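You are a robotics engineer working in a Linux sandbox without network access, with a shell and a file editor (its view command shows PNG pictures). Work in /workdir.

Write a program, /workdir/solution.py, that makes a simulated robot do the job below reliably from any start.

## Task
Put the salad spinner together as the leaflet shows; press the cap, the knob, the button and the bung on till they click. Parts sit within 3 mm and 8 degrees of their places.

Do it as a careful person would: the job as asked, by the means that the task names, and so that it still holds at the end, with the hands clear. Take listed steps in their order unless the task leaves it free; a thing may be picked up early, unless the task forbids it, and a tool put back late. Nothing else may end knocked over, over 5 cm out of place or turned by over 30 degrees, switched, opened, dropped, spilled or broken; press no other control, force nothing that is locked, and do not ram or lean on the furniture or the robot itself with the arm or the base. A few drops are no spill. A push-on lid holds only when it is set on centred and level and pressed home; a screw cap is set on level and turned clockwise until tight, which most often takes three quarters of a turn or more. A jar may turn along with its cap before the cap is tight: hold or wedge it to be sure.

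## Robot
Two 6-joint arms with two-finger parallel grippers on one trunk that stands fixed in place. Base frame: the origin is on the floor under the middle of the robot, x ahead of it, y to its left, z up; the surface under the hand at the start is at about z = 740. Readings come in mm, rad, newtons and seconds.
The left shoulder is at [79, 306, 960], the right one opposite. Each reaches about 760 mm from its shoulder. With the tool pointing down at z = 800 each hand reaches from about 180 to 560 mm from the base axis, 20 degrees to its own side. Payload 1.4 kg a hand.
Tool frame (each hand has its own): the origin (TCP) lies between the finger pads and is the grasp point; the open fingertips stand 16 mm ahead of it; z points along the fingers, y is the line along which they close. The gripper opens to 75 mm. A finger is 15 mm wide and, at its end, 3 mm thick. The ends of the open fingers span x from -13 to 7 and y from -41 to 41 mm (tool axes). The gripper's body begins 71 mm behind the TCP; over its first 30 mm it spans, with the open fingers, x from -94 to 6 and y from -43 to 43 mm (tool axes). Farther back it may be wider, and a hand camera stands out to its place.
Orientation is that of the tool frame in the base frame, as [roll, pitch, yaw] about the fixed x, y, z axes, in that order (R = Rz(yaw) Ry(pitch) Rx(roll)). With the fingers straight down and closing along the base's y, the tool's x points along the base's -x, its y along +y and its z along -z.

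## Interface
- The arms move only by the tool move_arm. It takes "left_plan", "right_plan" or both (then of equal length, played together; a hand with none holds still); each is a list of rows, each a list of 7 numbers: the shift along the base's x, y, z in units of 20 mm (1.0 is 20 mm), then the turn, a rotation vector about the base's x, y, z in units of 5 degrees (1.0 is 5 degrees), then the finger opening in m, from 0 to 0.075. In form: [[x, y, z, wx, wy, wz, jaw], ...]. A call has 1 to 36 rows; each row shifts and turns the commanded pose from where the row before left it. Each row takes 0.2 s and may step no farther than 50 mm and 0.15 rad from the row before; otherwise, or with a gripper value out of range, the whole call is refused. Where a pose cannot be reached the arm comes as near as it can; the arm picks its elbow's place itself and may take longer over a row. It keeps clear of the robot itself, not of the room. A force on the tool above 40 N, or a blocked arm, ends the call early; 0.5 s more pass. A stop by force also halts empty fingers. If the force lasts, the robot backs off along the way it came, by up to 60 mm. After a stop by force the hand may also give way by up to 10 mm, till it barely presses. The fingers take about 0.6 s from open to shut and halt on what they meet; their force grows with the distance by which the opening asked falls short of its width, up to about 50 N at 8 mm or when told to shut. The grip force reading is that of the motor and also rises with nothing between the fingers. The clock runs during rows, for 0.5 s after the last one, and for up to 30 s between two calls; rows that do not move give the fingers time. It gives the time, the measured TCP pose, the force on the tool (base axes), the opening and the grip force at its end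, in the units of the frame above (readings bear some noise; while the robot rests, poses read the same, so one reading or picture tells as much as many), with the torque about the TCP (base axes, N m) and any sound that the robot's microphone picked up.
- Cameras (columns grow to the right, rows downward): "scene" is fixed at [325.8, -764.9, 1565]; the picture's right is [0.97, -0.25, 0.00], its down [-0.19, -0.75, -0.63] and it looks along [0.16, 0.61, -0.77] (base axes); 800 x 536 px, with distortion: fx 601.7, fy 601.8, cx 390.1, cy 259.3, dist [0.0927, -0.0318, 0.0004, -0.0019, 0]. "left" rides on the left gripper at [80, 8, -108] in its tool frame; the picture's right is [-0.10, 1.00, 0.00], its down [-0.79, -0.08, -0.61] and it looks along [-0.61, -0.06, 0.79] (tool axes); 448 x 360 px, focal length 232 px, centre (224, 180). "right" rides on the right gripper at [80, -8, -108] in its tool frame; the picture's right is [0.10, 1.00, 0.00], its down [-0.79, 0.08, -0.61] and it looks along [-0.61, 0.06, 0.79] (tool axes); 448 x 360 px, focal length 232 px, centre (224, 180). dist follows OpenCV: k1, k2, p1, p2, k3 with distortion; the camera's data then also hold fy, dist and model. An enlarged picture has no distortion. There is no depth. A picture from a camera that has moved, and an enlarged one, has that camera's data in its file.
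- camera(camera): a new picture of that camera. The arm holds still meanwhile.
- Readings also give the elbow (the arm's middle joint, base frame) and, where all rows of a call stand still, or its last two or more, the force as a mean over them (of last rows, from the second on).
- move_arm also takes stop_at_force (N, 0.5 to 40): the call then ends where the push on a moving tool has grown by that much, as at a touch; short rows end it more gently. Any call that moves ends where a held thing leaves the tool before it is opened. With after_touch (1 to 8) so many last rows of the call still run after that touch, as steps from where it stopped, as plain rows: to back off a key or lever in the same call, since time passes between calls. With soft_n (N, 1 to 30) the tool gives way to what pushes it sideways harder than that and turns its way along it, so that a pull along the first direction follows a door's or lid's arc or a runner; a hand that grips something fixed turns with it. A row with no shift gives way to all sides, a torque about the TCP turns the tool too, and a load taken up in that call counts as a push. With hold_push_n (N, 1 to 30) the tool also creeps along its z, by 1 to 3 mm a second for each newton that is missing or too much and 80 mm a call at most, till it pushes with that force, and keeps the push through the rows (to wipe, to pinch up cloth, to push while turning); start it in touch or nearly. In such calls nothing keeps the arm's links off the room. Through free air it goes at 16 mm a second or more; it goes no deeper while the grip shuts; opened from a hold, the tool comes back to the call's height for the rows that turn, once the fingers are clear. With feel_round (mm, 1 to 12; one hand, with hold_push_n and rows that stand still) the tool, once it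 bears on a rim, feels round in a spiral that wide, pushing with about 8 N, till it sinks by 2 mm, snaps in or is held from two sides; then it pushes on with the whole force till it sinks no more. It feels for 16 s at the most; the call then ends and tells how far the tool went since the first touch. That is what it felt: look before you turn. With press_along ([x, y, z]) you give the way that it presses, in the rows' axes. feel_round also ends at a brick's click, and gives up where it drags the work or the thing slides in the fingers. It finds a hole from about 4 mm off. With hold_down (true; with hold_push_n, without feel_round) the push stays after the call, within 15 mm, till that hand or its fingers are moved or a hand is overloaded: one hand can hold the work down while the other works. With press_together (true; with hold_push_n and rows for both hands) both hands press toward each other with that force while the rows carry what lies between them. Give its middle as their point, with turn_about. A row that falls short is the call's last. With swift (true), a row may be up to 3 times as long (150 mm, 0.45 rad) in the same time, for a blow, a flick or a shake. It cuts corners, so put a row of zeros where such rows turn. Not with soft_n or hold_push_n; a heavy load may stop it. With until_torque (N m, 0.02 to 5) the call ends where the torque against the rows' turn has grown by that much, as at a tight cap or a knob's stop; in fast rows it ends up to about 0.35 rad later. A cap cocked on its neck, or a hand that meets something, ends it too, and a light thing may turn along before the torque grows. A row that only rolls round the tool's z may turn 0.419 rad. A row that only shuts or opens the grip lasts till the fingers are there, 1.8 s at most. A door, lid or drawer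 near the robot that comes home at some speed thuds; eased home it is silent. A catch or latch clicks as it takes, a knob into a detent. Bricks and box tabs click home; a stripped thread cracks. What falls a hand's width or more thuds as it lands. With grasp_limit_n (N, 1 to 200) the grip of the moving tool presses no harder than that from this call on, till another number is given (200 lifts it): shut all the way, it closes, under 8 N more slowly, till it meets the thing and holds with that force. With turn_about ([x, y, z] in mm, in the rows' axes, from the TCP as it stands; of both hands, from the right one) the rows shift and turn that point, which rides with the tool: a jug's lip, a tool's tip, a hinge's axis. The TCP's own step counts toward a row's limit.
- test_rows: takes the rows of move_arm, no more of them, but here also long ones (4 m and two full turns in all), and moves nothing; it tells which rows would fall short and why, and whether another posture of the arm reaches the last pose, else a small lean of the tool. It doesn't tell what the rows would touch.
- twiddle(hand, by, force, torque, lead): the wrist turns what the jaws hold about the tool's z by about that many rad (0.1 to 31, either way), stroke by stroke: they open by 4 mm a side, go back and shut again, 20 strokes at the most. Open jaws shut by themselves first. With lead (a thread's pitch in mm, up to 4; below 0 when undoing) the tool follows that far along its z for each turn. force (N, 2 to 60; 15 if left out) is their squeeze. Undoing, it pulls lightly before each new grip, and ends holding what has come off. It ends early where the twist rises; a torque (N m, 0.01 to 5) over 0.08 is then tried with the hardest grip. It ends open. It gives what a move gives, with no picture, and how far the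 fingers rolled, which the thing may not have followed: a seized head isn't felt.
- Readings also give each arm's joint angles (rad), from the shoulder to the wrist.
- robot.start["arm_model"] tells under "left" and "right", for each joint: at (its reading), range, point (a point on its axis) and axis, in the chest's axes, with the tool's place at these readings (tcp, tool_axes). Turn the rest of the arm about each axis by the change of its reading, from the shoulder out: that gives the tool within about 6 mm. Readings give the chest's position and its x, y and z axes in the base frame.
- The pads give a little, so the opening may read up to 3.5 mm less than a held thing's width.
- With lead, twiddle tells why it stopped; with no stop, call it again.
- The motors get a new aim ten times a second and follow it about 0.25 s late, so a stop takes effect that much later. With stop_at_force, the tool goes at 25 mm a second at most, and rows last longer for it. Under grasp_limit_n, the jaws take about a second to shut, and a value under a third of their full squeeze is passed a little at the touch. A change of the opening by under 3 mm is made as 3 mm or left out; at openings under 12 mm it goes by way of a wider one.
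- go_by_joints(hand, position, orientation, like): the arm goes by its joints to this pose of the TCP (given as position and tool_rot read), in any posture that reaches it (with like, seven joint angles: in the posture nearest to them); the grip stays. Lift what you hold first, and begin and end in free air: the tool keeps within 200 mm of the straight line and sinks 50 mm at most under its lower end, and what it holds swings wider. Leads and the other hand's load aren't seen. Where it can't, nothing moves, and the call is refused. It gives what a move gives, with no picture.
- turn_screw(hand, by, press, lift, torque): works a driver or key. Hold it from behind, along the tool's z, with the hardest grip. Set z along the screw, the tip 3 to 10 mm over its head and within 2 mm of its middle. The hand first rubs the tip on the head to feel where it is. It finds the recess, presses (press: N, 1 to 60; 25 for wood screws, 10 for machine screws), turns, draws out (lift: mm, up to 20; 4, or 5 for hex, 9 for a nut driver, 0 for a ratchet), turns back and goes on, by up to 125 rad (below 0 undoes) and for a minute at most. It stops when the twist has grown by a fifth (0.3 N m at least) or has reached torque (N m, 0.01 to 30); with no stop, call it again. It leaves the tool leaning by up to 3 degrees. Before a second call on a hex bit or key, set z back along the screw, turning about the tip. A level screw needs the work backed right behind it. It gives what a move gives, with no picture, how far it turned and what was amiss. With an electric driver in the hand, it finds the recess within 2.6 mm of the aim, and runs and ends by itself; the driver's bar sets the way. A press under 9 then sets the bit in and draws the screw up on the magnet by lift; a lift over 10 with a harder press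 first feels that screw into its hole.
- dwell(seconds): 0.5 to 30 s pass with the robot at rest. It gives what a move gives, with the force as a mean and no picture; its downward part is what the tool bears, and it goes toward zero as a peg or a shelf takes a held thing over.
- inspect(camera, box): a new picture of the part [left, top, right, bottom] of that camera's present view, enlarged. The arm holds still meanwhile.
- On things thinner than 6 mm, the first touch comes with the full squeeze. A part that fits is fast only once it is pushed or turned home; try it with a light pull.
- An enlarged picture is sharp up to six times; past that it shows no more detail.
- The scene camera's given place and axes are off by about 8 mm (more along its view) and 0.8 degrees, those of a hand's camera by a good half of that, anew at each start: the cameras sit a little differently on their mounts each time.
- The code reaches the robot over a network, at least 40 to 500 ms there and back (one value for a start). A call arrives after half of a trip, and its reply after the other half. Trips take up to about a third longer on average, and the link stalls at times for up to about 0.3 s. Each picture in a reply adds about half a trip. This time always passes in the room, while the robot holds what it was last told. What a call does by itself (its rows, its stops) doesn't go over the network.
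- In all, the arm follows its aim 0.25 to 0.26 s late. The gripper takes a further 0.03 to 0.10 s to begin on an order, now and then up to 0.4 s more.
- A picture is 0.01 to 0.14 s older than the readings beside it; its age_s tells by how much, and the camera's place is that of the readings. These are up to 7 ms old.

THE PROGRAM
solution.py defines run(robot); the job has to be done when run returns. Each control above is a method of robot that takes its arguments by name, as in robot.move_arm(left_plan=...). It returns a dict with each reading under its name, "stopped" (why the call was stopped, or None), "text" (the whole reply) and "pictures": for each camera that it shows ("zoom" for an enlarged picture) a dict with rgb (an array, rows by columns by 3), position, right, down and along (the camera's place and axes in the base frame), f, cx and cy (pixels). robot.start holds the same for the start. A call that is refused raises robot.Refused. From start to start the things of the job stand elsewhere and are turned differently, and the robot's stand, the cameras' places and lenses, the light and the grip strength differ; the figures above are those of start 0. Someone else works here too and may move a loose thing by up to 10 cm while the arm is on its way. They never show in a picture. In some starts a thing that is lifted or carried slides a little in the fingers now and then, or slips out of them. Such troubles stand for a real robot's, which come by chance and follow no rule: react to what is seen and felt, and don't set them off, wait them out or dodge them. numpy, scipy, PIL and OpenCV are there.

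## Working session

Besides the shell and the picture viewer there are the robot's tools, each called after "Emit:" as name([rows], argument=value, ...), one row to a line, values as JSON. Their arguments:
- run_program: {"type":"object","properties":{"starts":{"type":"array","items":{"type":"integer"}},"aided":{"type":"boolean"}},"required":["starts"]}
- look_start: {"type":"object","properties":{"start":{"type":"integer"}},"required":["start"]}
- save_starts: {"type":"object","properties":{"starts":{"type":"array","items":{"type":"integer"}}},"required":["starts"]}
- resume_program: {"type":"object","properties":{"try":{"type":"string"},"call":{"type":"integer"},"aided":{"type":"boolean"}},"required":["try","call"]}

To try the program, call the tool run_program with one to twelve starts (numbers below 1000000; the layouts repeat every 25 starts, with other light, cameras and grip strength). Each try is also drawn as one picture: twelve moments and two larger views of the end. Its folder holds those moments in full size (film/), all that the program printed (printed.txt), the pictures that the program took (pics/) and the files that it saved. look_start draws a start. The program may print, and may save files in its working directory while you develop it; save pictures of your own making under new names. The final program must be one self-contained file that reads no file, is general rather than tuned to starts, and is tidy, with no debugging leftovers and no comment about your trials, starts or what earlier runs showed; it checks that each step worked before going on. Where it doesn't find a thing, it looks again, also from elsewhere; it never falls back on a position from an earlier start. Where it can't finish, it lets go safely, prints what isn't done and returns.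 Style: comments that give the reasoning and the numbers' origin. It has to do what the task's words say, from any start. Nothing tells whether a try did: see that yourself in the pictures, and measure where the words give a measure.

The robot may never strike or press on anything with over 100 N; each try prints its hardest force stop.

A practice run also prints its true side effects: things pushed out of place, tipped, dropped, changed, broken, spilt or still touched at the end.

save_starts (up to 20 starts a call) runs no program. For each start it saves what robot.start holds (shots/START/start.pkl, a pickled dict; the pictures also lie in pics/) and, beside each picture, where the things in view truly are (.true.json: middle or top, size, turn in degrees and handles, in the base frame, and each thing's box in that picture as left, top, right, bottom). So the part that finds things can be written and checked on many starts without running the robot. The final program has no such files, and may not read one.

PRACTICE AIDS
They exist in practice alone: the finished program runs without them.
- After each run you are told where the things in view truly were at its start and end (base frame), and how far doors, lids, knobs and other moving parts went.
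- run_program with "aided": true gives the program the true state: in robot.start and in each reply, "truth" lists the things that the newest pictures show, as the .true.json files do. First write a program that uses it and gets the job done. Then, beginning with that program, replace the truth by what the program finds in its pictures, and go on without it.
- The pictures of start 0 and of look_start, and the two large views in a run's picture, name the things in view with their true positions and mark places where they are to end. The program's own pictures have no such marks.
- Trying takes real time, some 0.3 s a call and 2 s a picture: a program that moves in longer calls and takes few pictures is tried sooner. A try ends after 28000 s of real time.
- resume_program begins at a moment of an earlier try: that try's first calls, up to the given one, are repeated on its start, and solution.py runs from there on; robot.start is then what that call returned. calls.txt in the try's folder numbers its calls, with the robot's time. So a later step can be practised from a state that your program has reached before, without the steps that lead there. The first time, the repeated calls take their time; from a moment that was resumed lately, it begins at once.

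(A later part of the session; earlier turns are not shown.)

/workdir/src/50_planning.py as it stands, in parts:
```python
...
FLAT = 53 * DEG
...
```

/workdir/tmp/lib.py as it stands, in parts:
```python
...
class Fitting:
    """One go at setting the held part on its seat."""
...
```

```bash
cd /workdir && cat src/80_handling.py
```

```text
# ======================================================================================
# Taking parts and fitting them
# ======================================================================================


LID_ASKEW = 1.5 * DEG  # a level lid is measured within half of this


class Seat:
    """Where a part goes: at `offset` on the pin, shaft or socket of `guide`.

    It first meets that guide `entry` mm above its seat and is clear of all at `rise`. It may
    be let go at any of `drops` above the seat, and slides down the rest of the way. If it has
    to be threaded onto something else on its way down, `upper` is its seat on that."""

    def __init__(self, part, guide, offset, entry, rise=None, drops=(0,), clicks=False, upper=None):
        self.part, self.guide, self.offset, self.upper = part, guide, pose(offset), upper
        self.entry, self.rise, self.drops, self.clicks = entry, rise or entry + 12, drops, clicks
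        self.pressed = self.done = False

    @property
    def pose(self):
        return self.guide.pose @ self.offset

    def misfit(self):
        """How far the part is aside of the seat's axis and above the seat, and its slant."""
        M = inverse(self.pose) @ self.part.pose
        return norm(M[:2, 3]), M[2, 3], tilt_of(M)

    @property
    def taken(self):
        """Whether the part sits here, well within the 3 mm and 8 degrees that the task allows."""
        aside, height, slant = self.misfit()
        return self.part.parent is self.guide and aside < 2.4 and abs(height) < 2 and slant < 5 * DEG

    def doubt(self):
        """The standard deviation of the part's place across the axis."""
        belief = self.part.belief
        J = belief.between(self.guide, self.part)[1]
        return np.sqrt(np.linalg.eigvalsh((J @ belief.cov @ J.T)[:2, :2]).max())


def leaflet(bench):
    """The seats in the leaflet's order. The heights are those at which the parts come to rest."""
    bowl, basket, plate, lid, sun, wheel, collar, knob, cap, plunger, button, bung = map(bench.part, (
        "bowl", "basket", "plate", "lid", "sun", "wheel", "collar", "knob", "cap", "plunger", "button", "bung"))
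    planets = [part for part in bench.parts if part.kind == "planet"]
    return [
        Seat(basket, bowl, (0, 0, 12), 18, 103, (0, 4, 8)),
        Seat(plate, bowl, (0, 0, 85), 5, 30),  # the bowl shows where the basket is
        Seat(lid, bowl, (0, 0, 92.5), 7.5, 70, upper=Seat(lid, plate, (0, 0, 7.5), 58.5)),
        Seat(sun, plate, (0, 0, 18.5), 55.5, drops=(2, 15, 30)),
        *[Seat(planet, lid, (*at, 11), 16, drops=(1, 4, 8)) for planet, at in zip(planets, PLANET_PINS)],
        Seat(wheel, plate, (0, 0, 18.5), 55.5, drops=(1, 4)),
        Seat(collar, plate, (0, 0, 55.5), 18.5, drops=(2, 6)),
        Seat(cap, plate, (0, 0, 65), 9, clicks=True),
        Seat(knob, wheel, (CRANK_X, 0, 25), 16, clicks=True),
        Seat(plunger, lid, (BRAKE_X, 0, 11), 14, drops=(2, 5)),
        Seat(button, lid, (BRAKE_X, 0, 17), 8, clicks=True),
        Seat(bung, lid, (BUNG_X, 0, 13), 6, clicks=True),
    ]


def take(bench, part, carry):
    """Picks the part up with the carry's grip, looking again as the hand comes nearer."""
    arm, grip = carry.arm, carry.grip
    bench.park(bench.other(arm))
    # Opened only a little, fingertips that come too deep land on a gear or flange, not beside it.
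    goal, gaps, obstacles = part.pose @ carry.take, (LEAST_GAP, 6.5, 9), bench.obstacles()
    jaw = grip.width + 2 * min(gaps[:2] if part.kind in ("planet", "bung") else gaps, key=lambda gap: (
        obstacles.crowding(goal, grip.width + 2 * gap, (0, 15)) - 0.2 * gap))
    over = max(put(part.pose, part.shape.cloud)[:, 2].max() + 30 - goal[2, 3], 25)
    over = min(np.linspace(over, 25, 4), key=lambda height: obstacles.crowding(goal, jaw, [height]) - 0.05 * height)
    bench.travel(arm, arm.truly(lifted(arm, goal, over)), jaw)
    bench.take_bearings(bench.shoot(arm.camera), [part])
    if not bench.look_at([arm.camera, bench.scene], [part], part.middle, part.shape.size + 14):
        part.lose()
        raise Trouble(f"the {part.name} is not where it was")
    goal = part.pose @ carry.take
    room = bench.obstacles([part]).gaps(goal, hand_pieces(round(jaw))) - LEAST_ROOM
    if not np.isfinite(strain(arm, goal)) or room.min() < -2:
        raise Trouble(f"the {part.name} lies otherwise than it seemed, and needs another grip")
    free = bench.glide(arm, raised(goal, 11))
    if free and not bench.look_at([arm.camera], [part], part.middle, part.shape.size + 8):
        part.lose()
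        raise Trouble(f"the {part.name} is not between the fingers")
    goal = part.pose @ carry.take
    if not (free and bench.glide(arm, raised(goal, 4), 6) and bench.glide(arm, goal, 4, within=1.0, tries=8)):
        bench.lift(arm, over)
        part.loosen()
        raise Trouble(f"the hand has met something on its way to the {part.name}")
    DEV.note("at grasp, off", step_to(part.pose @ carry.take, arm.pose) / spread(1, 1))  # dev
    # The fingers centre the part between them; along them it stays where it was seen.
    held = inverse(carry.take)
    centre = put(inverse(arm.pose) @ part.pose @ carry.take, PAD) - PAD
    held[[0, 2], 3] += centre[[0, 2]]
    bench.set_jaw(arm, 0)
    if abs(arm.width - grip.width + 1) > 3 or arm.width < 0.8:  # the pads give by a mm or so
        bench.set_jaw(arm, max(grip.width, arm.width) + 2 * LEAST_GAP)
        bench.lift(arm, over)
        part.loosen()
        raise Trouble(f"the fingers did not get the {part.name}")
    part.reset(held, spread((1.2, 0.4, 1.2), (1.5, 3, 1.5)), arm)
    arm.load = part
    bench.lift(arm, carry.source.rise - 3, 8)
    check_load(bench, arm)
    DEV.note("in hand", step_to(part.local, inverse(carry.take)) / spread(1, 1))  # dev
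    if (put(part.local @ carry.take, PAD) - PAD)[2] > 5:
        raise Trouble(f"the {part.name} has slid to the fingertips")


def check_load(bench, arm):
    """Measures how the part sits in the fingers; on the way it may have slid."""
    part = arm.load
    part.loosen(0.7)
    view = bench.shoot(arm.camera, part.middle, part.shape.size + 14)
    if not bench.measure(view, part):
        part.loosen(2.5)
        if not bench.measure(view, part) + len(bench.look_at([bench.scene], [part], part.middle, part.shape.size + 25)):
            raise Trouble(f"the {part.name} is not to be seen in the fingers")


def put_by(bench, arm, goal):
    """Sets the held part down on the table or a board, in this pose."""
    part = arm.load
    with contextlib.suppress(Trouble):
        bench.park(bench.other(arm))
    bench.travel(arm, arm.truly(lifted(arm, goal @ inverse(part.local), 22)))
    bench.take_bearings(bench.shoot(arm.camera), [part])
    with contextlib.suppress(Trouble):  # it has to be set down in any case
        check_load(bench, arm)
    tool = goal @ inverse(part.local)
    # If the part has slid up, the fingertips would reach the table before it does.
    tool = raised(tool, max(0, 1 - bench.obstacles(bench.parts).gaps(tool, hand_pieces(round(arm.width)))[1, :4].min()))
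    if bench.glide(arm, raised(tool, 5), 6):
        bench.glide(arm, raised(tool, -1), 3, within=1.5, tries=2)  # the joints give, so a mm too far is a soft touch
    arm.load = None
    part.attach(None)
    bench.set_jaw(arm, arm.width + 2 * LEAST_GAP + 1)
    part.doubt(spread(2, 3))
    bench.lift(arm, 30)
    if bench.look_at([arm.camera], [part], part.middle, part.shape.size + 15):
        settle(bench, part)
    else:
        part.lose()


def sweep(bench, arm, start, shift):
    """Lowers the shut fingers to the start and pushes sideways: slowly, so that nothing rolls
    off, and in three legs, so that they keep their height."""
    if bench.glide(arm, raised(start, 6)) and bench.glide(arm, start, 4, within=1.2, tries=4):
        all(bench.glide(arm, pose(share * shift) @ start, 5) for share in (1 / 3, 2 / 3, 1))
        bench.glide(arm, pose(3 * UP - 4 * unit(shift)) @ arm.pose, 5)
    bench.lift(arm, 35)


def shove(bench, part):
    """Shoves a small part that no grip gets at to a handier place."""
    arm, start, shift = plan_shove(bench.arms, part, bench.obstacles([part]))
    bench.park(bench.other(arm))
    before, points = part.middle, put(part.pose, part.shape.cloud[::7])
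    bench.travel(arm, arm.truly(lifted(arm, start, 30)), 0)
    bench.take_bearings(bench.shoot(arm.camera))
    # Under the lid's brim it may be out of sight; a shove needs no more than the place seen last.
    hidden = bench.cover(arm.camera, part)(arm.camera.pose[:3, 3], points).mean() > 0.4
    if not (bench.look_at([arm.camera, bench.scene], [part], part.middle, part.shape.size + 14) or hidden):
        part.lose()
        raise Trouble(f"the {part.name} is not where it was")
    start = pose(part.middle - before) @ start
    part.local = pose(0.7 * shift) @ part.local
    part.lose()
    sweep(bench, arm, start, shift)


def level_lid(bench, seat):
    """A knock may leave the lid's skirt riding on the bowl's rim, which tilts it by 3 degrees.
    Pushed from its low side, it drops back."""
    lid = seat.part
    for _ in range(4):
        if tilt_of(lid.pose) > LID_ASKEW:
            review(bench)
        if tilt_of(lid.pose) < LID_ASKEW:
            return
        print("The lid is askew.")
        low, obstacles = unit(lid.pose[:3, 2] * (1, 1, 0)), bench.obstacles()
        options = []
        for arm in bench.arms:
            tools = pushing_tools(arm, lid.pose[:3, 3] + (lid.shape.radius + 14) * low)
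            options += [(strain(arm, tool) + obstacles.crowding(tool, 0, (0, 15, 30)), arm, tool) for tool in tools]
        cost, arm, start = min(options, key=lambda option: option[0], default=(np.inf, None, None))
        if not np.isfinite(cost):
            break
        touch = np.argmax([obstacles.gaps(pose(-far * low) @ start, hand_pieces(0)).min() < 1 for far in range(30)])
        bench.park(bench.other(arm))
        bench.travel(arm, arm.truly(lifted(arm, start, 30)), 0)
        bench.take_bearings(bench.shoot(arm.camera))
        sweep(bench, arm, start, -low * (touch + seat.misfit()[0] + 4))
        lid.reset(seat.offset @ about(2, yaw_of(lid.local)), spread(2, (1.5, 1.5, 3)), seat.guide)
        seat.guide.loosen(2)
        review(bench)
    if tilt_of(lid.pose) > LID_ASKEW:
        raise Trouble("the lid does not sit level on the bowl")


def centre_shaft(bench):
    """Once the lid is on, the plate's shaft stands in the middle of its hole, with 0.7 mm of play."""
    plate = bench.part("plate")
    plate.doubt(spread((1.5, 1.5, 0), 0))
    M, J = bench.belief.between(bench.part("lid"), plate)
    J = (lever(M[:3, :3] @ (17 * UP)) @ J)[:2]
    bench.belief.learn(J, np.eye(2) / 0.35 ** 2, -put(M, 17 * UP)[:2] / 0.35 ** 2)


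class Fitting:
    """One go at setting the held part on its seat."""

    def __init__(self, bench, seat, carry):
        self.bench, self.seat, self.carry, self.arm, self.part = bench, seat, carry, carry.arm, seat.part
        self.cameras, self.clicks = [self.arm.camera, bench.scene], bench.clicks

    @property
    def height(self):
        return self.seat.misfit()[1]

    @property
    def clicked(self):
        return self.bench.clicks > self.clicks

    def tool(self, height):
        """The tool's pose with the part at this height, turned about its axis as was planned."""
        return raised(self.seat.pose @ self.carry.leave @ inverse(self.carry.take) @ inverse(self.part.local), height)

    def look(self):
        """Measures the part and its guide from all cameras at hand; gives what was seen."""
        seat, lid = self.seat, self.bench.part("lid")
        things = list(dict.fromkeys(([lid] if lid.parent else []) + [seat.guide, self.part]))
        mouth = (self.part.middle + put(seat.pose, UP * seat.entry)) / 2 if self.arm.load else self.part.middle
        seen = self.bench.look_at(self.cameras, things, mouth, self.part.shape.size + 18)
        DEV.at("seen", seat)  # dev
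        return seen

    def call_helper(self):
        """Brings the other hand's camera round, to look across this one's line of sight. From
        30 degrees above, both rims and walls show."""
        helper, part = self.bench.other(self.arm), self.part
        sight, points = unit(part.middle - self.arm.camera.pose[:3, 3]), part.shape.cloud[::7] * 1.05
        points = put(part.pose, np.r_[points, points[points[:, 2] < 5] - 4 * UP])  # its foot matters most
        if helper.camera not in self.cameras and self.bench.bring_camera(helper, points, 30 * DEG, part, [sight]):
            self.cameras.append(helper.camera)

    def steer(self, height, pace=4):
        """Moves the part towards this height on its seat's axis. Gives the step asked of the
        tool, less what it went: the joints' springs hold that much more than before."""
        part, T, before = self.part.pose, self.seat.pose, self.arm.read
        turn = np.cross(part[:3, 2], T[:3, 2])
        if norm(turn) < 1.0 * DEG:  # the wrist's friction would swallow so small a turn
            turn[:] = 0
        step = lever(self.arm.pose[:3, 3] - part[:3, 3]) @ np.r_[put(T, UP * height) - part[:3, 3], turn]
        self.bench.nudge(self.arm, step, pace)
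        DEV.at(f"steer {height:.1f}", self.seat)  # dev
        return step - step_to(self.arm.read, before)

    def push(self, goal, force, stride):
        """Goes down the axis in strides until the part is at the goal height, clicks or pushes
        back with this force. Gives the stored step, whose reverse takes the push off."""
        stored = np.zeros(6)
        for _ in range(30):
            # The springs take about a mm for each newton, which tells a push even where friction hides it.
            if self.height < goal or self.arm.force[2] > force or stored[2] < -force - 5 or self.clicked:
                break
            stored += self.steer(max(self.height - stride, goal - 0.7))
        return stored

    def slide_in(self):
        """Lowers the part just past the mouth of its guide. Should it land on the rim, it bears
        with only 3 N or so, and can still be slid to the middle. Gives the stored step."""
        stored, idle = np.zeros(6), np.clip(self.arm.force[2], 0, 2.5)
        for _ in range(11):
            over = self.height - self.seat.entry
            if over < -1.5 or self.clicked:
                break
            push = max(self.arm.force[2] - idle, -stored[2] - 5)
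            stored += self.steer(self.height - np.clip((3.5 - push) / 2, 1 if over > 2 and push < 6 else -1.5, 2))
        return stored

    def back_off(self, stored):
        """Takes back the stored step, as far as the springs can have held it, and rises clear."""
        self.bench.nudge(self.arm, UP * 4 - np.clip(stored[:3], (-4, -4, -14), (4, 4, 0)))

    def ease(self, stored=None):
        """Takes the push off, lest the hand drop when it lets go. A pull would lift the work,
        so the last 8 mm of a stored step are taken back by feel."""
        if stored is not None and norm(stored[:3]) > 10:
            self.bench.nudge(self.arm, (8 / norm(stored[:3]) - 1) * stored)
        for _ in range(4):
            if self.arm.force[2] > 3.5:
                self.bench.nudge(self.arm, UP * np.clip(self.arm.force[2] / 2.5, 1.5, 6))

    def jostled(self):
        """Looks again after a touch, which may have moved the part in the fingers, or the work."""
        self.part.loosen(0.5)
        self.seat.guide.loosen(0.4)
        self.look()

    def let_go_height(self):
        """The least height at which the hand is clear of the work, as the part now sits in it."""
        obstacles, width = self.bench.obstacles([self.part]), self.carry.grip.width
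        for height in np.arange(self.seat.drops[0], self.seat.drops[-1] + 2.5):
            tool, least = self.tool(height), 0.5 if height < self.seat.drops[-1] else -0.5
            if np.isfinite(strain(self.arm, tool)) and all(
                    obstacles.gaps(tool, hand_pieces(round(opening))).min() > least
                    for opening in (width, width + 2 * LEAST_GAP - 1)):
                return max(height, self.carry.drop)
        raise Trouble(f"the {self.part.name} has to be gripped anew")

    def approach(self):
        """Brings the part over its seat, stopping above all else to see that nothing has moved."""
        bench, seat, arm, part = self.bench, self.seat, self.arm, self.part
        top = bench.obstacles([part]).points[:, 2].max()
        high = max(seat.rise, top + 10 - seat.pose[2, 3])
        bench.travel(arm, arm.truly(lifted(arm, self.tool(0), high)))
        if not check_work(bench, self.cameras):
            self.call_helper()  # a large part hides the bowl from above
            if not check_work(bench, self.cameras[2:]):
                raise Trouble("the bowl is not to be seen")
        if seat.guide.kind == "plate":
            centre_shaft(bench)
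        check_load(bench, arm)
        follow_crank(bench, self.cameras)
        self.let_go_height()
        if norm(step_to(self.tool(high), arm.pose)[:2]) > 20:
            bench.travel(arm, arm.truly(lifted(arm, self.tool(0), high)))
        self.steer(self.height)
        self.look()

    def enter(self):
        """Feeds the part onto its guide."""
        seat, bench = self.seat, self.bench
        inside = max(seat.entry - 5, 1.5)
        for attempt in range(5):
            stored = self.push(seat.entry + 5, 7, 20 if self.part.shape.large else 12)
            if self.height > seat.entry + 7:  # it has met something on the way down
                self.back_off(stored)
                self.jostled()
                self.steer(self.height)
                continue
            self.look()
            if attempt or seat.doubt() > 0.4:
                self.call_helper()
                self.look()
            self.steer(seat.entry + 2.5)
            if len(self.look() & {self.part, seat.guide}) < 2 and seat.doubt() > 1.2:
                raise Trouble(f"the {self.part.name} or its place is not to be seen")
            for _ in range(3):
                if seat.misfit()[0] > 0.8:
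                    self.steer(seat.entry + 2)
            stored = self.slide_in()
            stored += self.push(inside, 7, 2)
            if (self.height > inside or seat.misfit()[0] > 1.5) and not self.clicked:
                self.jostled()
                if seat.clicks and seat.misfit()[0] < 0.7:  # a tight fit resists from the first
                    stored += self.push(inside, 14, 2)
                    if not self.clicked:
                        self.jostled()
                if self.height > seat.entry - 2 and attempt % 2 and not self.clicked:
                    self.ease()
                    bench.drive(self.arm, [self.arm.read], hold_push_n=5, feel_round=3, press_along=[0, 0, -1])
                    stored[:] = 0
                    self.jostled()
            if self.clicked or self.height < seat.entry - 2.5 and seat.misfit()[0] < 2:
                return
            DEV.note("ENTRY FAILED")  # dev
            self.back_off(stored)
        raise Trouble(f"the {self.part.name} does not go onto its place")

    def lower(self):
        """Takes the part down its guide, to where it is to be let go."""
        goal = self.let_go_height() + 1
        for attempt in range(3):
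            if attempt:  # it has caught on something
                DEV.note("CAUGHT")  # dev
                self.steer(min(self.height + 6, self.seat.entry + 2))
                self.steer(self.height)
            self.push(goal, 7, 7)
            if self.height < goal and self.arm.force[2] < 4.5:
                return
            self.ease()
            self.jostled()
            if self.height < goal + 1:
                return
        if self.height > self.seat.entry - 5:
            raise Trouble(f"the {self.part.name} does not go down to its place")

    def press_home(self):
        """The clicks come at 5 to 17 N; 25 N leaves room under the 40 N at which the arm backs off."""
        for _ in range(2):
            stored = self.push(-7, 25, 2.5)
            firm = self.arm.force[2] > 20
            self.ease(stored)
            if not self.clicked:
                self.jostled()
            # A click that comes between two calls goes unheard; then the part's height has to tell.
            if self.clicked or firm and self.height < 0.8:
                self.seat.pressed = True
                return

    def press_on_top(self):
        """Presses a part that stands on its place, but has not clicked, with the shut fingertips."""
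        bench, arm, part, top = self.bench, self.arm, self.part, UP * self.part.shape.height
        bench.park(bench.other(arm))
        del self.cameras[2:]
        hand = pressing_tool(arm, put(self.seat.pose, top), bench.obstacles([part]))
        bench.travel(arm, arm.truly(lifted(arm, pose(put(self.seat.pose, top)) @ hand, 20)), 0)
        check_work(bench, self.cameras)
        follow_crank(bench, self.cameras)
        part.loosen(alone=True)
        if part not in self.look() or self.seat.misfit()[0] > 2.5:
            raise Trouble(f"the {part.name} does not stand on its place")
        goal = pose(put(part.pose, top)) @ hand
        bench.glide(arm, raised(goal, 8))
        bench.glide(arm, raised(goal, 1.5), 4, within=1.0, tries=4)
        part.attach(arm)  # it goes down with the fingers
        try:
            self.press_home()
        finally:
            part.attach(self.seat.guide)
        bench.lift(arm, 25)
        bench.set_jaw(arm, 40)

    def check(self, drop):
        """Sees where the part has come to rest, having been let go so far above its seat."""
        seat, part = self.seat, self.part
        spin = about(2, yaw_of(inverse(seat.pose) @ part.pose))
        seat.guide.loosen(0.4)
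        part.known = True
        # It sits on its seat, or has stuck on the way down, or hangs askew.
        for height, aside, up, slant in (0, 0.4, 1.5, 0.7), (drop / 2, 1.5, 3 + drop / 3, 4), (drop, 3, 4, 15):
            part.reset(raised(seat.offset, height) @ spin, spread((aside, aside, up), (slant, slant, 3)), seat.guide)
            seen = part in self.look()
            if seen and seat.taken or seat.pressed:  # what has clicked is home, even if it is hidden
                play = part.local[:3, 3] * (1, 1, 0) * part.shape.large  # the small parts have next to none
                home = pose(play) @ seat.offset @ about(2, yaw_of(part.local))
                part.reset(home, spread(0.35, (0.5, 0.5, 1)), seat.guide)
                return
            self.call_helper()
        if not seen:
            part.lose()
        raise Trouble(f"the {part.name} has not come to rest in its place")

    def run(self):
        """Brings the part to its seat, lets go of it and checks it; raises Trouble if it is not there."""
        bench, seat, arm, carry = self.bench, self.seat, self.arm, self.carry
        try:
            self.approach()
            for stage in filter(None, (seat.upper, seat)):
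                self.seat = stage
                self.enter()
            checkpoint(bench, "on_" + self.part.kind)  # dev
            if not seat.clicks:
                self.lower()
            elif arm.pose[2, 2] < -np.cos(FLAT):
                self.press_home()
            else:  # it is only set on, to be pressed from above
                self.ease(self.push(2.5, 7, 5))
        except Trouble:
            self.seat = seat
            if not self.clicked:  # a pull on a part that has clicked would lift the lid
                if arm.load and self.height < seat.rise and seat.misfit()[0] < 15:
                    self.steer(seat.rise)
                if arm.load or seat.misfit()[0] > 6:
                    raise
        seat.pressed |= seat.clicks and self.clicked
        # It has been let go on its guide, or has slipped out right over it.
        drop, arm.load = max(self.height, 0), None
        self.part.attach(seat.guide)
        bench.set_jaw(arm, carry.grip.width + 2 * LEAST_GAP - 1)
        with contextlib.suppress(Trouble):
            bench.lift(arm, max(seat.rise - drop + 5, 15))
        for _ in range(3):
            if seat.clicks and not seat.pressed:
                with contextlib.suppress(Trouble):
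                    self.press_on_top()
        self.check(drop)
        seat.done = seat.pressed or not seat.clicks
```

```bash
cd /workdir && cat src/90_job.py && cat dev/slip.py && cat dev/build.py && sed -n 1,140p src/50_planning.py
```

```text
# ======================================================================================
# The job
# ======================================================================================


def resting_places(bench, carry, part):
    """Poses in which a held part may be set down: where it stood, or else at some free spot."""
    source, grip = carry.source.pose, carry.grip
    if tilt_of(source) < 5 * DEG and source[2, 3] < BOARD_Z + 10:
        yield source
    for rest in rests_for(part, bench.obstacles([part])):
        costs = rest.cost(carry.arm, grip)[0]
        if np.isfinite(costs.min()):
            yield rest.pose @ grip.holds[costs.argmin()] @ inverse(carry.take)
    yield source


def free_hands(bench, carry):
    """After a mishap: sets down what a hand still holds, and lifts the hands clear."""
    for arm in bench.arms:
        for goal in resting_places(bench, carry, arm.load) if arm.load else ():
            with contextlib.suppress(Trouble):
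                put_by(bench, arm, goal)
            if not arm.load:
                break
        if arm.load:
            raise Trouble(f"the {arm.load.name} cannot be set down")
        if bench.obstacles().gaps(arm.pose, hand_pieces(round(arm.width))).min() < 8:
            if arm.jaw == 0 and arm.width > 0.8:
                bench.set_jaw(arm, arm.width + 2 * LEAST_GAP)
            with contextlib.suppress(Trouble):
                bench.lift(arm, 30)


def make_room(bench):
    """The spinner would bar the way to parts that lie close behind the bowl. Where that is so,
    the bowl is first set nearer, on the table between the boards."""
    bowl, boards = bench.part("bowl"), bench.obstacles().boards
    spinner = np.r_[bowl.shape.cloud, SHAPES["lid"].cloud + UP * bowl.shape.height]
    small = np.array([part.middle for part in bench.parts if part.known and not part.shape.large]).reshape(-1, 3)

    def hindrance(at):
        return awkwardness(small, 25, Obstacles([spinner + at], boards)).sum()

    spots = free_spots(bowl, bench.obstacles([bowl]))
    # Nearer than 370 mm, the hands would lack room between the spinner and the trunk.
    spots = spots[(spots[:, 2] == TABLE_Z) & (spots[:, 0] > 370) & (spots[:, 3] > 14), :3]
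    here = bowl.pose[:3, 3]
    best = min(spots, key=lambda at: hindrance(at) + norm(at - here) / 100, default=here)
    DEV.note("hindrance", here, hindrance(here), best, hindrance(best))  # dev
    return pose(best) if hindrance(best) < hindrance(here) - 2 else None  # a small gain is not worth the move


def move_bowl(bench):
    """Makes room if that is called for. Should it not work out, the job is done where the bowl stands."""
    bowl = bench.part("bowl")
    for _ in range(4):
        carry = None
        try:
            if not search(bench, [bowl]):
                raise Trouble("the bowl is not to be seen")
            if (goal := make_room(bench)) is None:
                return
            obstacles = bench.obstacles([bowl])
            carry = Carry(bench.arms, "bowl", Station(bowl.pose, obstacles, 14), Station(goal, obstacles))
            if not carry:
                return
            take(bench, bowl, carry)
            put_by(bench, carry.arm, goal @ carry.leave @ inverse(carry.take))
            if bowl.known:
                return
        except Trouble as trouble:
            print(f"Moving the bowl: {trouble}.")
            DEV.note("TROUBLE", trouble)  # dev
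            free_hands(bench, carry)


def plan_for(bench, seat, failed):
    """The next carry on the part's way to its seat, and the station at that seat."""
    part = seat.part
    aside, height, _ = seat.misfit()
    # A part that hangs on its guide has to be drawn straight off it.
    obstacles, on_guide = bench.obstacles([part]), aside < 8 and height > -5
    source = Station(part.pose, obstacles, max(25, seat.rise - height + 3) if on_guide else 25, failed=failed)
    target = Station(seat.pose, obstacles, seat.rise, seat.drops)
    cost, carry = plan_carry(bench.arms, part, source, target)
    if part.kind in REVERSIBLE and tilt_of(part.pose) > 45 * DEG:  # either end may go down
        flipped = Station(part.pose @ part.shape.flip, obstacles, failed=failed)
        other_cost, other = plan_carry(bench.arms, part, flipped, target)
        if other_cost < cost:
            carry, part.local = other, part.local @ part.shape.flip
    return carry, target


def mount(bench, seat):
    """Gets one part onto its seat. A go that only shoves it or puts it by for a better grip is no failure."""
    part, failures, failed, examined = seat.part, 0, [], False
    for _ in range(16):
        carry = None
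        try:
            if not search(bench, [part]):
                failures += 2
                raise Trouble(f"the {part.name} is nowhere to be seen")
            if not (examined or part.shape.large) and (failures or tilt_of(part.pose) > 3 * DEG):
                examine(bench, part)
            examined = True
            carry, target = plan_for(bench, seat, failed)
            if not carry:
                if part.shape.large:
                    raise Trouble(f"no grip takes the {part.name} to its place")
                shove(bench, part)
                examined = False
                continue
            DEV.planned(part, carry, target)  # dev
            take(bench, part, carry)
            if carry.target is not target:
                put_by(bench, carry.arm, carry.target.pose @ carry.leave @ inverse(carry.take))
                continue
            Fitting(bench, seat, carry).run()
            return
        except (Trouble, ValueError) as trouble:  # the latter comes of a degenerate view or plan
            print(f"Fitting the {part.name}: {trouble}.")
            DEV.note("TROUBLE", trouble, "" if isinstance(trouble, Trouble) else __import__("traceback").format_exc())  # dev
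            free_hands(bench, carry)
            failures, failed, examined = failures + 1, failed + [carry] * bool(carry), False
            if failures > 6:
                break
    raise Trouble(f"the {part.name} could not be fitted")


def assemble(bench, seats):
    """Fits the parts in order, and last looks at all that shows from outside."""
    lid = next(seat for seat in seats if seat.part.kind == "lid")
    for seat in seats:
        if seats.index(seat) < FIRST - 1: seat.done = True; continue  # dev
        checkpoint(bench, seat.part.kind, seats.index(seat) + 1)  # dev
        mount(bench, seat)
        DEV.truth(bench, seat.part)  # dev
        if lid.done:
            with contextlib.suppress(Trouble):  # there is another chance after the next part
                level_lid(bench, lid)
    checkpoint(bench, "end", 99)  # dev
    outer = [seat for seat in seats if seat.clicks or seat.part.kind == "wheel"]
    seen = review(bench, [seat.part for seat in outer])
    for seat in outer:
        DEV.note("END", seat.part.kind, seat.part in seen, np.array(seat.misfit()) / (1, 1, DEG))  # dev
        seat.done &= seat.part in seen and seat.taken
    DEV.note("END lid tilt", tilt_of(lid.part.pose) / DEG, np.array(lid.misfit()) / (1, 1, DEG))  # dev
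    lid.done = False
    level_lid(bench, lid)
    lid.done = True


def withdraw(bench):
    """Leaves the hands empty and clear of the work."""
    for arm in bench.arms:
        if arm.load:  # it has found no resting place, so it is lowered till it touches what lies below
            with contextlib.suppress(Trouble):
                bench.drive(arm, [raised(arm.read, TABLE_Z - arm.load.middle[2])], 12, stop_at_force=15)
            arm.load = None
            bench.set_jaw(arm, 75)
    for arm in bench.arms:
        with contextlib.suppress(Trouble):
            bench.park(arm)


def run(robot):
    """Does the whole job, and tells what is left undone."""
    bench = Bench(robot)
    seats = leaflet(bench)
    try:
        survey(bench)
        DEV.truth(bench)  # dev
        move_bowl(bench)
        assemble(bench, seats)
    except Exception as trouble:  # whatever has gone wrong, the hands are to be left safe
        print(f"Giving up: {trouble}.")
        DEV.note("GIVING UP", __import__("traceback").format_exc())  # dev
    withdraw(bench)
    missing = [seat.part.name for seat in seats if not seat.done]
    print("Not seen to be in place: " + ", ".join(missing) + "." if missing else "The salad spinner is put together.")
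    DEV.flush()  # dev
"""stress test: parts are let fall on the way, each at most once"""
_ask2=Bench.ask; SLIPPED=set(); RNG=None; SLIP_P=0.55
def _slippy(b,control,**k):
    global RNG
    if RNG is None: RNG=np.random.default_rng(int(abs(b.robot.start['left_position'][1]*10)+abs(b.robot.start['right_position'][2]*7))+1)
    if control=='move_arm':
        for arm in b.arms:
            rows=k.get(arm.side+'_plan')
            if rows and arm.load and len(rows)>=14 and id(arm.load) not in SLIPPED and np.abs(np.array(rows)[:,:2].sum(0)).max()>3:
                SLIPPED.add(id(arm.load))
                if RNG.random()<SLIP_P:
                    n=int(RNG.integers(1,min(14,len(rows)-3))); w=(arm.width+9)/1000
                    rows=rows[:n]+[r[:6]+[w] for r in rows[n:n+2]]+[[0]*6+[w]]*2+[[0]*7]
                    DEV.note('DROPPING',arm.load.kind,'row',n)
                    r=_ask2(b,control,**{**k,arm.side+'_plan':rows})
                    if r.get('truth') is not None:
                        t=b.robot.camera(camera='scene').get('truth',[]); DEV.n+=1
                        DEV.note('DROPPED',[(x['centre'],x.get('tilt')) for x in t if TRUE.get(x['name'])==arm.load.kind])
                    return r
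    return _ask2(b,control,**k)
Bench.ask=_slippy
"""python3 dev/build.py [extra.py]  -> solution.py (development build);  --final strips dev lines"""
import sys,glob,re
final='--final' in sys.argv; extra=[a for a in sys.argv[1:] if a.endswith('.py')]
src=''.join(open(f).read()+'\n' for f in sorted(glob.glob('/workdir/src/*.py')))
src=re.sub(r'\n{4,}','\n\n\n',src).rstrip()+'\n'
if final: src=''.join(l for l in src.splitlines(True) if not l.rstrip().endswith('# dev'))
else: src=src.replace('bench = Bench(robot)','bench = dev_bench(robot)'); src+='\n\n'+open('/workdir/dev/devtools.py').read()+''.join('\n'+open(f).read() for f in extra)
out='/workdir/tmp/lib.py' if '--lib' in sys.argv else '/workdir/solution.py'
open(out,'w').write(src); compile(src,out,'exec'); print(out,src.count('\n'),'lines')

# ======================================================================================
# Choosing grips, postures and paths
# ======================================================================================

TRUNK_X, TRUNK_TOP = 190.0, 975.0  # test_rows finds the robot's own trunk in the way short of these
SPINS = about(2, np.arange(0, 360, 10) * DEG)
# An upright hand gives way by half a mm for each newton that it presses down with, a level one
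# by 3 mm. Leaning farther than this, it steers poorly and shoves aside what it presses on.
FLAT = 53 * DEG
# The least gap of each piece of the hand from other things, and from the table. The farther a
# piece is from the fingertips, the less exactly its place is known.
LEAST_ROOM = np.array([[0.5, 2, 0.5, 2, 3, 3, 3, 3], [0.5] * 8])


def strain(arm, T):
    """The cost of the arm's posture at each tool pose; infinite out of reach."""
    q = arm.joints(T)
    room = np.minimum(q - JOINT_LOW, JOINT_HIGH - q).min(-1)
    cost = 0.06 / (np.maximum(room, 0) + 0.03) + 0.15 * q[..., 5] ** 2 + 0.5 * q[..., 4] ** 2
    return np.where(room > 0.04, cost, np.inf)


def body_points(arm):
    """Points all over a hand and along its forearm."""
    points = [(a + b) / 2 for piece in hand_pieces(round(arm.width))
              for a, b in itertools.combinations_with_replacement(piece.corners, 2)]
    _, _, elbow, wrist, *_ = links_at(arm.side, arm.q)
    # The robot keeps its arms farther apart than their shapes call for.
    star = np.r_[np.eye(3), -np.eye(3)]
    hand = put(arm.pose, points)[:, None] + 22 * star[np.arange(len(points)) % 6, None]
    forearm = np.linspace(elbow[:3, 3], wrist[:3, 3], 8)[:, None] + 65 * star
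    return np.r_[hand.reshape(-1, 3), forearm.reshape(-1, 3)]


class Obstacles:
    """What a hand has to keep clear of: clouds of points, the table with its boards, the trunk."""

    def __init__(self, clouds, boards=None):
        self.points, self.boards = np.vstack([np.zeros((0, 3)), *clouds]), boards

    def floor(self, points):
        z = np.full(len(points), TABLE_Z if self.boards else BOARD_Z)
        for board in self.boards:
            z[np.all(np.abs(put(board, points)[:, :2]) < BOARD_HALF + 2, axis=1)] = BOARD_Z
        return z

    def gaps(self, T, pieces):
        """Each piece's distance from the clouds, and from table and trunk, up to 40 mm."""
        points = (self.points - T[:3, 3]) @ T[:3, :3]
        points = points[np.abs(points - [0, 0, -90]).max(1) < 240]
        gaps = np.full((2, len(pieces)), 40.0)
        for i, piece in enumerate(pieces):
            offset = points - piece.middle
            near = points[np.einsum("ni,ni->n", offset, offset) < (piece.size + 25) ** 2]
            gaps[0, i] = piece.distance(near).min(initial=40)
            if self.boards is not None:
                corners = put(T, piece.corners)
                below = corners[:, 2] - (self.floor(corners) if corners[:, 2].min() < BOARD_Z + 25 else BOARD_Z)
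                trunk = np.maximum(corners[:, 0] - np.interp(corners[:, 2], [800, 880], [TRUNK_X - 30, TRUNK_X]),
                                   corners[:, 2] - TRUNK_TOP)
                gaps[1, i] = min(below.min() - piece.pad, trunk.min(), 40)
        return gaps

    def crowding(self, T, width, lifts=(0,)):
        """The cost of how near the hand comes to things at T and above it; infinite if it touches."""
        gaps = np.full((2, 8), 40.0)
        for lift in lifts:
            gaps = np.minimum(gaps, self.gaps(raised(T, lift), hand_pieces(round(width))))
            if np.any(gaps < LEAST_ROOM):
                return np.inf
        gaps[1, :4] += 5  # the fingertips are meant to come near the table
        blind = self.gaps(T, [SIGHT])[0, 0] < 0
        return 2 * np.exp(-gaps[:, :4] / 2.5).sum() + 2 * np.exp(-gaps[:, 4:] / 6).sum() + 1.5 * blind


class Grip:
    """A way to hold a part: the tool's poses in the part's frame, one for each spin about its axis."""

    def __init__(self, kind, hold, width, cost):
        self.kind, self.holds, self.width, self.cost = kind, SPINS @ hold, width, cost

    def free(self):
        """At which spins the hand stays clear of the part itself, from open to nearly shut."""
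        own, holds = Obstacles([SHAPES[self.kind].cloud]), self.holds[:None if self.kind in LEAFLET_YAW else 1]
        widest = 8 if self.kind in LEAFLET_YAW else LEAST_GAP  # well away from the sockets and pins
        return np.resize([all(own.gaps(hold, hand_pieces(round(self.width + 2 * gap))).min() > least
                              for gap, least in ((widest, 0.4), (2, 0))) for hold in holds], len(SPINS))


LEAST_GAP = 4.5  # between each opened finger and the part
LEAFLET_YAW = {"lid": -90 * DEG, "wheel": -140 * DEG}  # as seen "from above"; both spin freely
# Where a part can be held: (width, least height of the fingertips, top of that stretch, cost),
# and for a pinch on a wall, that wall's radius and flare.
HOLDS = {
    "bowl": [(3, 80, 100, 0, 84.8, 10.8 * DEG)],
    "basket": [(18, 8, 20, 0), (2.2, 60, 78, 3, 73.2, 11.6 * DEG)],
    "plate": [(12, 42, 73, 0)],
    "lid": [(5, 12.5, 22, 0, 50.5, 0)],
    "sun": [(18.8, 12, 19, 0), (22, 2, 10, 2)],
    "planet": [(14, 11.8, 19, 0), (29, 2, 10, 0.7)],
    "wheel": [(24, 27, 37, 0)],
    "collar": [(22, 1.5, 9, 0)],
    "knob": [(22.8, 31, 44, 0)],
    "cap": [(24, 2, 12, 0)],
    "plunger": [(12, 13, 23, 0)],
    "button": [(30, 8, 20, 0)],
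    "bung": [(12.6, 11, 22, 0), (29, 6, 9, 4)],
}


def hand_across(lean, depth):
    """A tool that leans by this much against the z axis, its fingertips at height 0, and the
    axis through the middle of the fingers' lowest `depth` mm."""
    hand = leaning(0, lean) @ pose(-PAD)
    corners = put(hand, [(6, 0, -20), (6, 0, 16)] + [(x, 0, z) for z, x, _ in FINGER[:2]])
    outline = np.linspace(corners[:-1], corners[1:], 60).reshape(-1, 3)
    tip = outline[outline[:, 2] < outline[:, 2].min() + depth / 2]
    return pose(-np.array([(tip[:, 0].min() + tip[:, 0].max()) / 2, 0, tip[:, 2].min()])) @ hand


@functools.cache
def grips_for(kind):
    """The fingers close square to the part's axis and lean by any angle; a lying part can
    also be taken by its two ends."""
    shape, grips = SHAPES[kind], []
    for width, low, top, cost, *wall in HOLDS[kind]:
        holds = []
        for lean in range(-30, 51, 5) if shape.large else range(-45, 66, 5):  # from above, down to the least height
            hand = hand_across(lean * DEG, min(top - low, 11))
            holds += [(lean, 0, pose((0, radius, low)) @ about(0, -flare) @ hand)
                      for radius, flare in ((wall, np.negative(wall)) if wall else [(0, 0)])]
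        if not shape.large:  # from the side or from below, with the pad's own point or a shallower one
            leans = [lean for lean in range(-180, 180, 5) if abs(lean) > 35 and (abs(lean) < 70 or lean % 10 == 0)]
            holds += [(lean, 0.5 + 0.6 * short, raised(leaning(0, lean * DEG), min(low + 6, (low + top) / 2))
                       @ pose(-PAD - UP * short)) for lean in leans for short in (0, 3)]
        grips += [Grip(kind, hold, width, cost + more + 0.5 * min(abs(lean / 45 - 0.3), 1.5) ** 2)
                  for lean, more, hold in holds]
    if not shape.large:
```

```bash
cd /workdir && grep -n "FLAT" src/*.py && sed -n '/^def pressing_tool/,/^def /p' src/50_planning.py && cat > dev/toppress.py <<'EOF'
"""test: every clicking part is pressed from the top, at some starts"""
import os as _os
_run0=Fitting.run
def _run1(self):
    global FLAT
    keep=FLAT
    if int(_os.getcwd().split('start')[-1]) not in (182,145): FLAT=0
    try: return _run0(self)
    finally: FLAT=keep
Fitting.run=_run1
EOF
python3 dev/build.py dev/toppress.py
```

```text
src/50_planning.py:10:FLAT = 53 * DEG
src/50_planning.py:161:        flat = np.maximum(tools[:, 2, 2] + np.cos(FLAT), 0)
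src/80_handling.py:462:            elif arm.pose[2, 2] < -np.cos(FLAT):
def pressing_tool(arm, point, obstacles):
    """The tool's pose, less the point's, in which the shut fingertips best press down on that point."""
    def cost(hand):
        tool = pose(point) @ hand
        return strain(arm, raised(tool, 20)) + obstacles.crowding(tool, 0, (-4, 8, 20)) + 15 * (1 + hand[2, 2])

    hand = min((about(2, bearing_of(arm.side, point) + heading * DEG) @ hand_across(lean * DEG, 2)
                for heading in range(-80, 81, 20) for lean in range(-10, 51, 10)), key=cost)
    if not np.isfinite(cost(hand)):
        raise Trouble(f"the {arm.side} hand cannot press there")
    return hand


def plan_shove(arms, part, obstacles):
/workdir/solution.py 2860 lines
```

Emit:
run_program(starts=[182,145,161,169], aided=true)

```text
start 182: the program ran to its end; ended at 950 s after 864 calls; force stops 0; side effects: none; picture: runs/042_start182/film.png
truly, at the start (base frame, mm): spinner bowl middle [520.0, 39.0, 790.0], turned -88.0 degrees; spinner basket middle [634.0, 405.0, 787.0], turned 38.0 degrees; drive plate middle [392.0, 240.0, 785.0], turned -87.0 degrees; spinner lid middle [570.0, -283.0, 761.0], turned -90.0 degrees; small gear middle [637.0, -100.0, 757.0], turned 159.0 degrees; planet gear middle [573.0, -128.0, 757.0], turned -90.0 degrees; planet gear middle [496.0, -99.0, 757.0], turned 11.0 degrees; planet gear middle [375.0, -98.0, 757.0], turned 111.0 degrees; crank wheel middle [384.0, -292.0, 768.0], turned 93.0 degrees; spacer collar middle [433.0, -208.0, 752.0], turned -90.0 degrees; brake plunger middle [572.0, 156.0, 751.0], turned -50.0 degrees; centre cap middle [418.0, -399.0, 752.0], turned -49.0 degrees; crank knob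 middle [653.0, 80.0, 751.0], turned -103.0 degrees; brake button middle [404.0, 476.0, 757.0], turned -76.0 degrees; bung middle [452.0, 403.0, 759.0], turned -180.0 degrees; gear board middle [508.0, -238.0, 744.0], turned -90.0 degrees
truly, at the end (base frame, mm): spinner bowl middle [414.0, 45.0, 790.0], turned -94.0 degrees; spinner lid middle [413.0, 47.0, 846.0], turned -89.0 degrees; crank wheel middle [414.0, 47.0, 864.0], turned -141.0 degrees; centre cap middle [414.0, 46.0, 898.0], turned 67.0 degrees; crank knob middle [388.0, 26.0, 894.0], turned 172.0 degrees; brake button middle [412.0, 120.0, 861.0], turned 164.0 degrees; bung middle [414.0, -26.0, 858.0], turned 120.0 degrees; checked napkin middle [437.0, -520.0, 764.0], its own corners [[418.0, -581.0, 741.0], [520.0, -510.0, 742.0], [496.0, -580.0, 788.0], [342.0, -532.0, 741.0]], 17% lying open
The salad spinner is put together.

start 145: the program ran to its end; ended at 952 s after 802 calls; force stops 0; side effects: none; picture: runs/042_start145/film.png
truly, at the start (base frame, mm): spinner bowl middle [510.0, 42.0, 790.0], turned -95.0 degrees; spinner basket middle [632.0, 419.0, 787.0], turned 148.0 degrees; drive plate middle [432.0, 258.0, 785.0], turned -88.0 degrees; spinner lid middle [570.0, -283.0, 761.0], turned -90.0 degrees; small gear middle [648.0, -99.0, 757.0], turned -120.0 degrees; planet gear middle [573.0, -128.0, 757.0], turned -90.0 degrees; planet gear middle [346.0, -137.0, 757.0], turned -32.0 degrees; planet gear middle [485.0, -103.0, 757.0], turned 81.0 degrees; crank wheel middle [399.0, -303.0, 768.0], turned -170.0 degrees; spacer collar middle [492.0, -152.0, 752.0], turned 67.0 degrees; brake plunger middle [630.0, 84.0, 751.0], turned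 -71.0 degrees; centre cap middle [378.0, -198.0, 755.0], turned -90.0 degrees; crank knob middle [632.0, 118.0, 751.0], turned -30.0 degrees; brake button middle [460.0, 481.0, 757.0], turned -86.0 degrees; bung middle [360.0, 465.0, 759.0], turned -176.0 degrees; gear board middle [508.0, -238.0, 744.0], turned -90.0 degrees
truly, at the end (base frame, mm): spinner bowl middle [403.0, 31.0, 790.0], turned -97.0 degrees; spinner lid middle [403.0, 32.0, 846.0], turned -90.0 degrees; crank wheel middle [403.0, 32.0, 864.0], turned -141.0 degrees; spacer collar middle [403.0, 32.0, 885.0], turned 87.0 degrees; centre cap middle [403.0, 32.0, 898.0], turned -69.0 degrees; crank knob middle [376.0, 10.0, 894.0], turned 103.0 degrees; brake button middle [403.0, 105.0, 861.0], turned 165.0 degrees; bung middle [403.0, -41.0, 858.0], turned 114.0 degrees; checked napkin middle [437.0, -521.0, 765.0], its own corners [[418.0, -581.0, 741.0], [520.0, -509.0, 742.0], [496.0, -581.0, 787.0], [345.0, -535.0, 741.0]], 17% lying open
The salad spinner is put together.

start 161: the program ran to its end; ended at 1249 s after 983 calls; force stops 0; side effects: none; picture: runs/042_start161/film.png
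truly, at the start (base frame, mm): spinner bowl middle [508.0, -110.0, 790.0], turned -90.0 degrees; spinner basket middle [586.0, 230.0, 787.0], turned -90.0 degrees; drive plate middle [430.0, 106.0, 785.0], turned -90.0 degrees; spinner lid middle [570.0, -433.0, 761.0], turned -90.0 degrees; small gear middle [671.0, -274.0, 757.0], turned -105.0 degrees; planet gear middle [595.0, -292.0, 757.0], turned 25.0 degrees; planet gear middle [449.0, -228.0, 754.0], turned -10.0 degrees; planet gear middle [379.0, -252.0, 757.0], turned -54.0 degrees; crank wheel middle [384.0, -444.0, 768.0], turned 43.0 degrees; spacer collar middle [434.0, -294.0, 752.0], turned 140.0 degrees; brake plunger middle [645.0, -80.0, 751.0], turned 120.0 degrees; centre cap middle [378.0, -348.0, 755.0], turned -90.0 degrees; crank knob middle [666.0, -55.0, 751.0], turned 145.0 degrees; brake button middle [421.0, 291.0, 759.0], turned -48.0 degrees; bung middle [356.0, 249.0, 759.0], turned -139.0 degrees; gear board middle [508.0, -388.0, 744.0], turned -90.0 degrees
truly, at the end (base frame, mm): spinner bowl middle [408.0, -63.0, 790.0], turned -86.0 degrees; spinner lid middle [407.0, -63.0, 846.0], turned -91.0 degrees; crank wheel middle [407.0, -63.0, 864.0], turned -155.0 degrees; spacer collar middle [407.0, -64.0, 885.0], turned -179.0 degrees; centre cap middle [407.0, -64.0, 898.0], turned -45.0 degrees; crank knob middle [376.0, -78.0, 894.0], turned 144.0 degrees; brake button middle [409.0, 9.0, 861.0], turned -119.0 degrees; bung middle [406.0, -136.0, 859.0], turned 158.0 degrees; checked napkin middle [437.0, -671.0, 765.0], its own corners [[418.0, -731.0, 741.0], [520.0, -660.0, 742.0], [496.0, -731.0, 787.0], [344.0, -685.0, 741.0]], 17% lying open
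The salad spinner is put together.

start 169: the program ran to its end; ended at 1458 s after 885 calls; force stops 0; side effects: none; picture: runs/042_start169/film.png
truly, at the start (base frame, mm): spinner bowl middle [458.0, -10.0, 790.0], turned -90.0 degrees; spinner basket middle [586.0, 343.0, 787.0], turned -89.0 degrees; drive plate middle [327.0, 188.0, 785.0], turned -10.0 degrees; spinner lid middle [520.0, -333.0, 761.0], turned -90.0 degrees; small gear middle [588.0, -178.0, 757.0], turned -90.0 degrees; planet gear middle [540.0, -154.0, 757.0], turned 130.0 degrees; planet gear middle [479.0, -161.0, 757.0], turned 29.0 degrees; planet gear middle [360.0, -189.0, 757.0], turned -98.0 degrees; crank wheel middle [329.0, -359.0, 768.0], turned 14.0 degrees; spacer collar middle [383.0, -258.0, 752.0], turned -90.0 degrees; brake plunger middle [596.0, 12.0, 751.0], turned 115.0 degrees; centre cap middle [427.0, -205.0, 755.0], turned -150.0 degrees; crank knob middle [617.0, 86.0, 751.0], turned 57.0 degrees; brake button middle [335.0, 335.0, 759.0], turned -173.0 degrees; bung middle [397.0, 330.0, 759.0], turned 157.0 degrees; gear board middle [458.0, -288.0, 744.0], turned -90.0 degrees
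truly, at the end (base frame, mm): spinner bowl middle [364.0, -35.0, 790.0], turned -83.0 degrees; spinner lid middle [365.0, -34.0, 846.0], turned -90.0 degrees; crank wheel middle [365.0, -34.0, 864.0], turned -144.0 degrees; spacer collar middle [365.0, -34.0, 885.0], turned -62.0 degrees; centre cap middle [365.0, -34.0, 899.0], turned -128.0 degrees; crank knob middle [338.0, -54.0, 894.0], turned -74.0 degrees; brake button middle [365.0, 39.0, 861.0], turned 87.0 degrees; bung middle [364.0, -107.0, 857.0], turned 116.0 degrees; checked napkin middle [387.0, -571.0, 765.0], its own corners [[368.0, -631.0, 741.0], [470.0, -559.0, 742.0], [446.0, -631.0, 787.0], [295.0, -585.0, 741.0]], 17% lying open
The salad spinner is put together.
```

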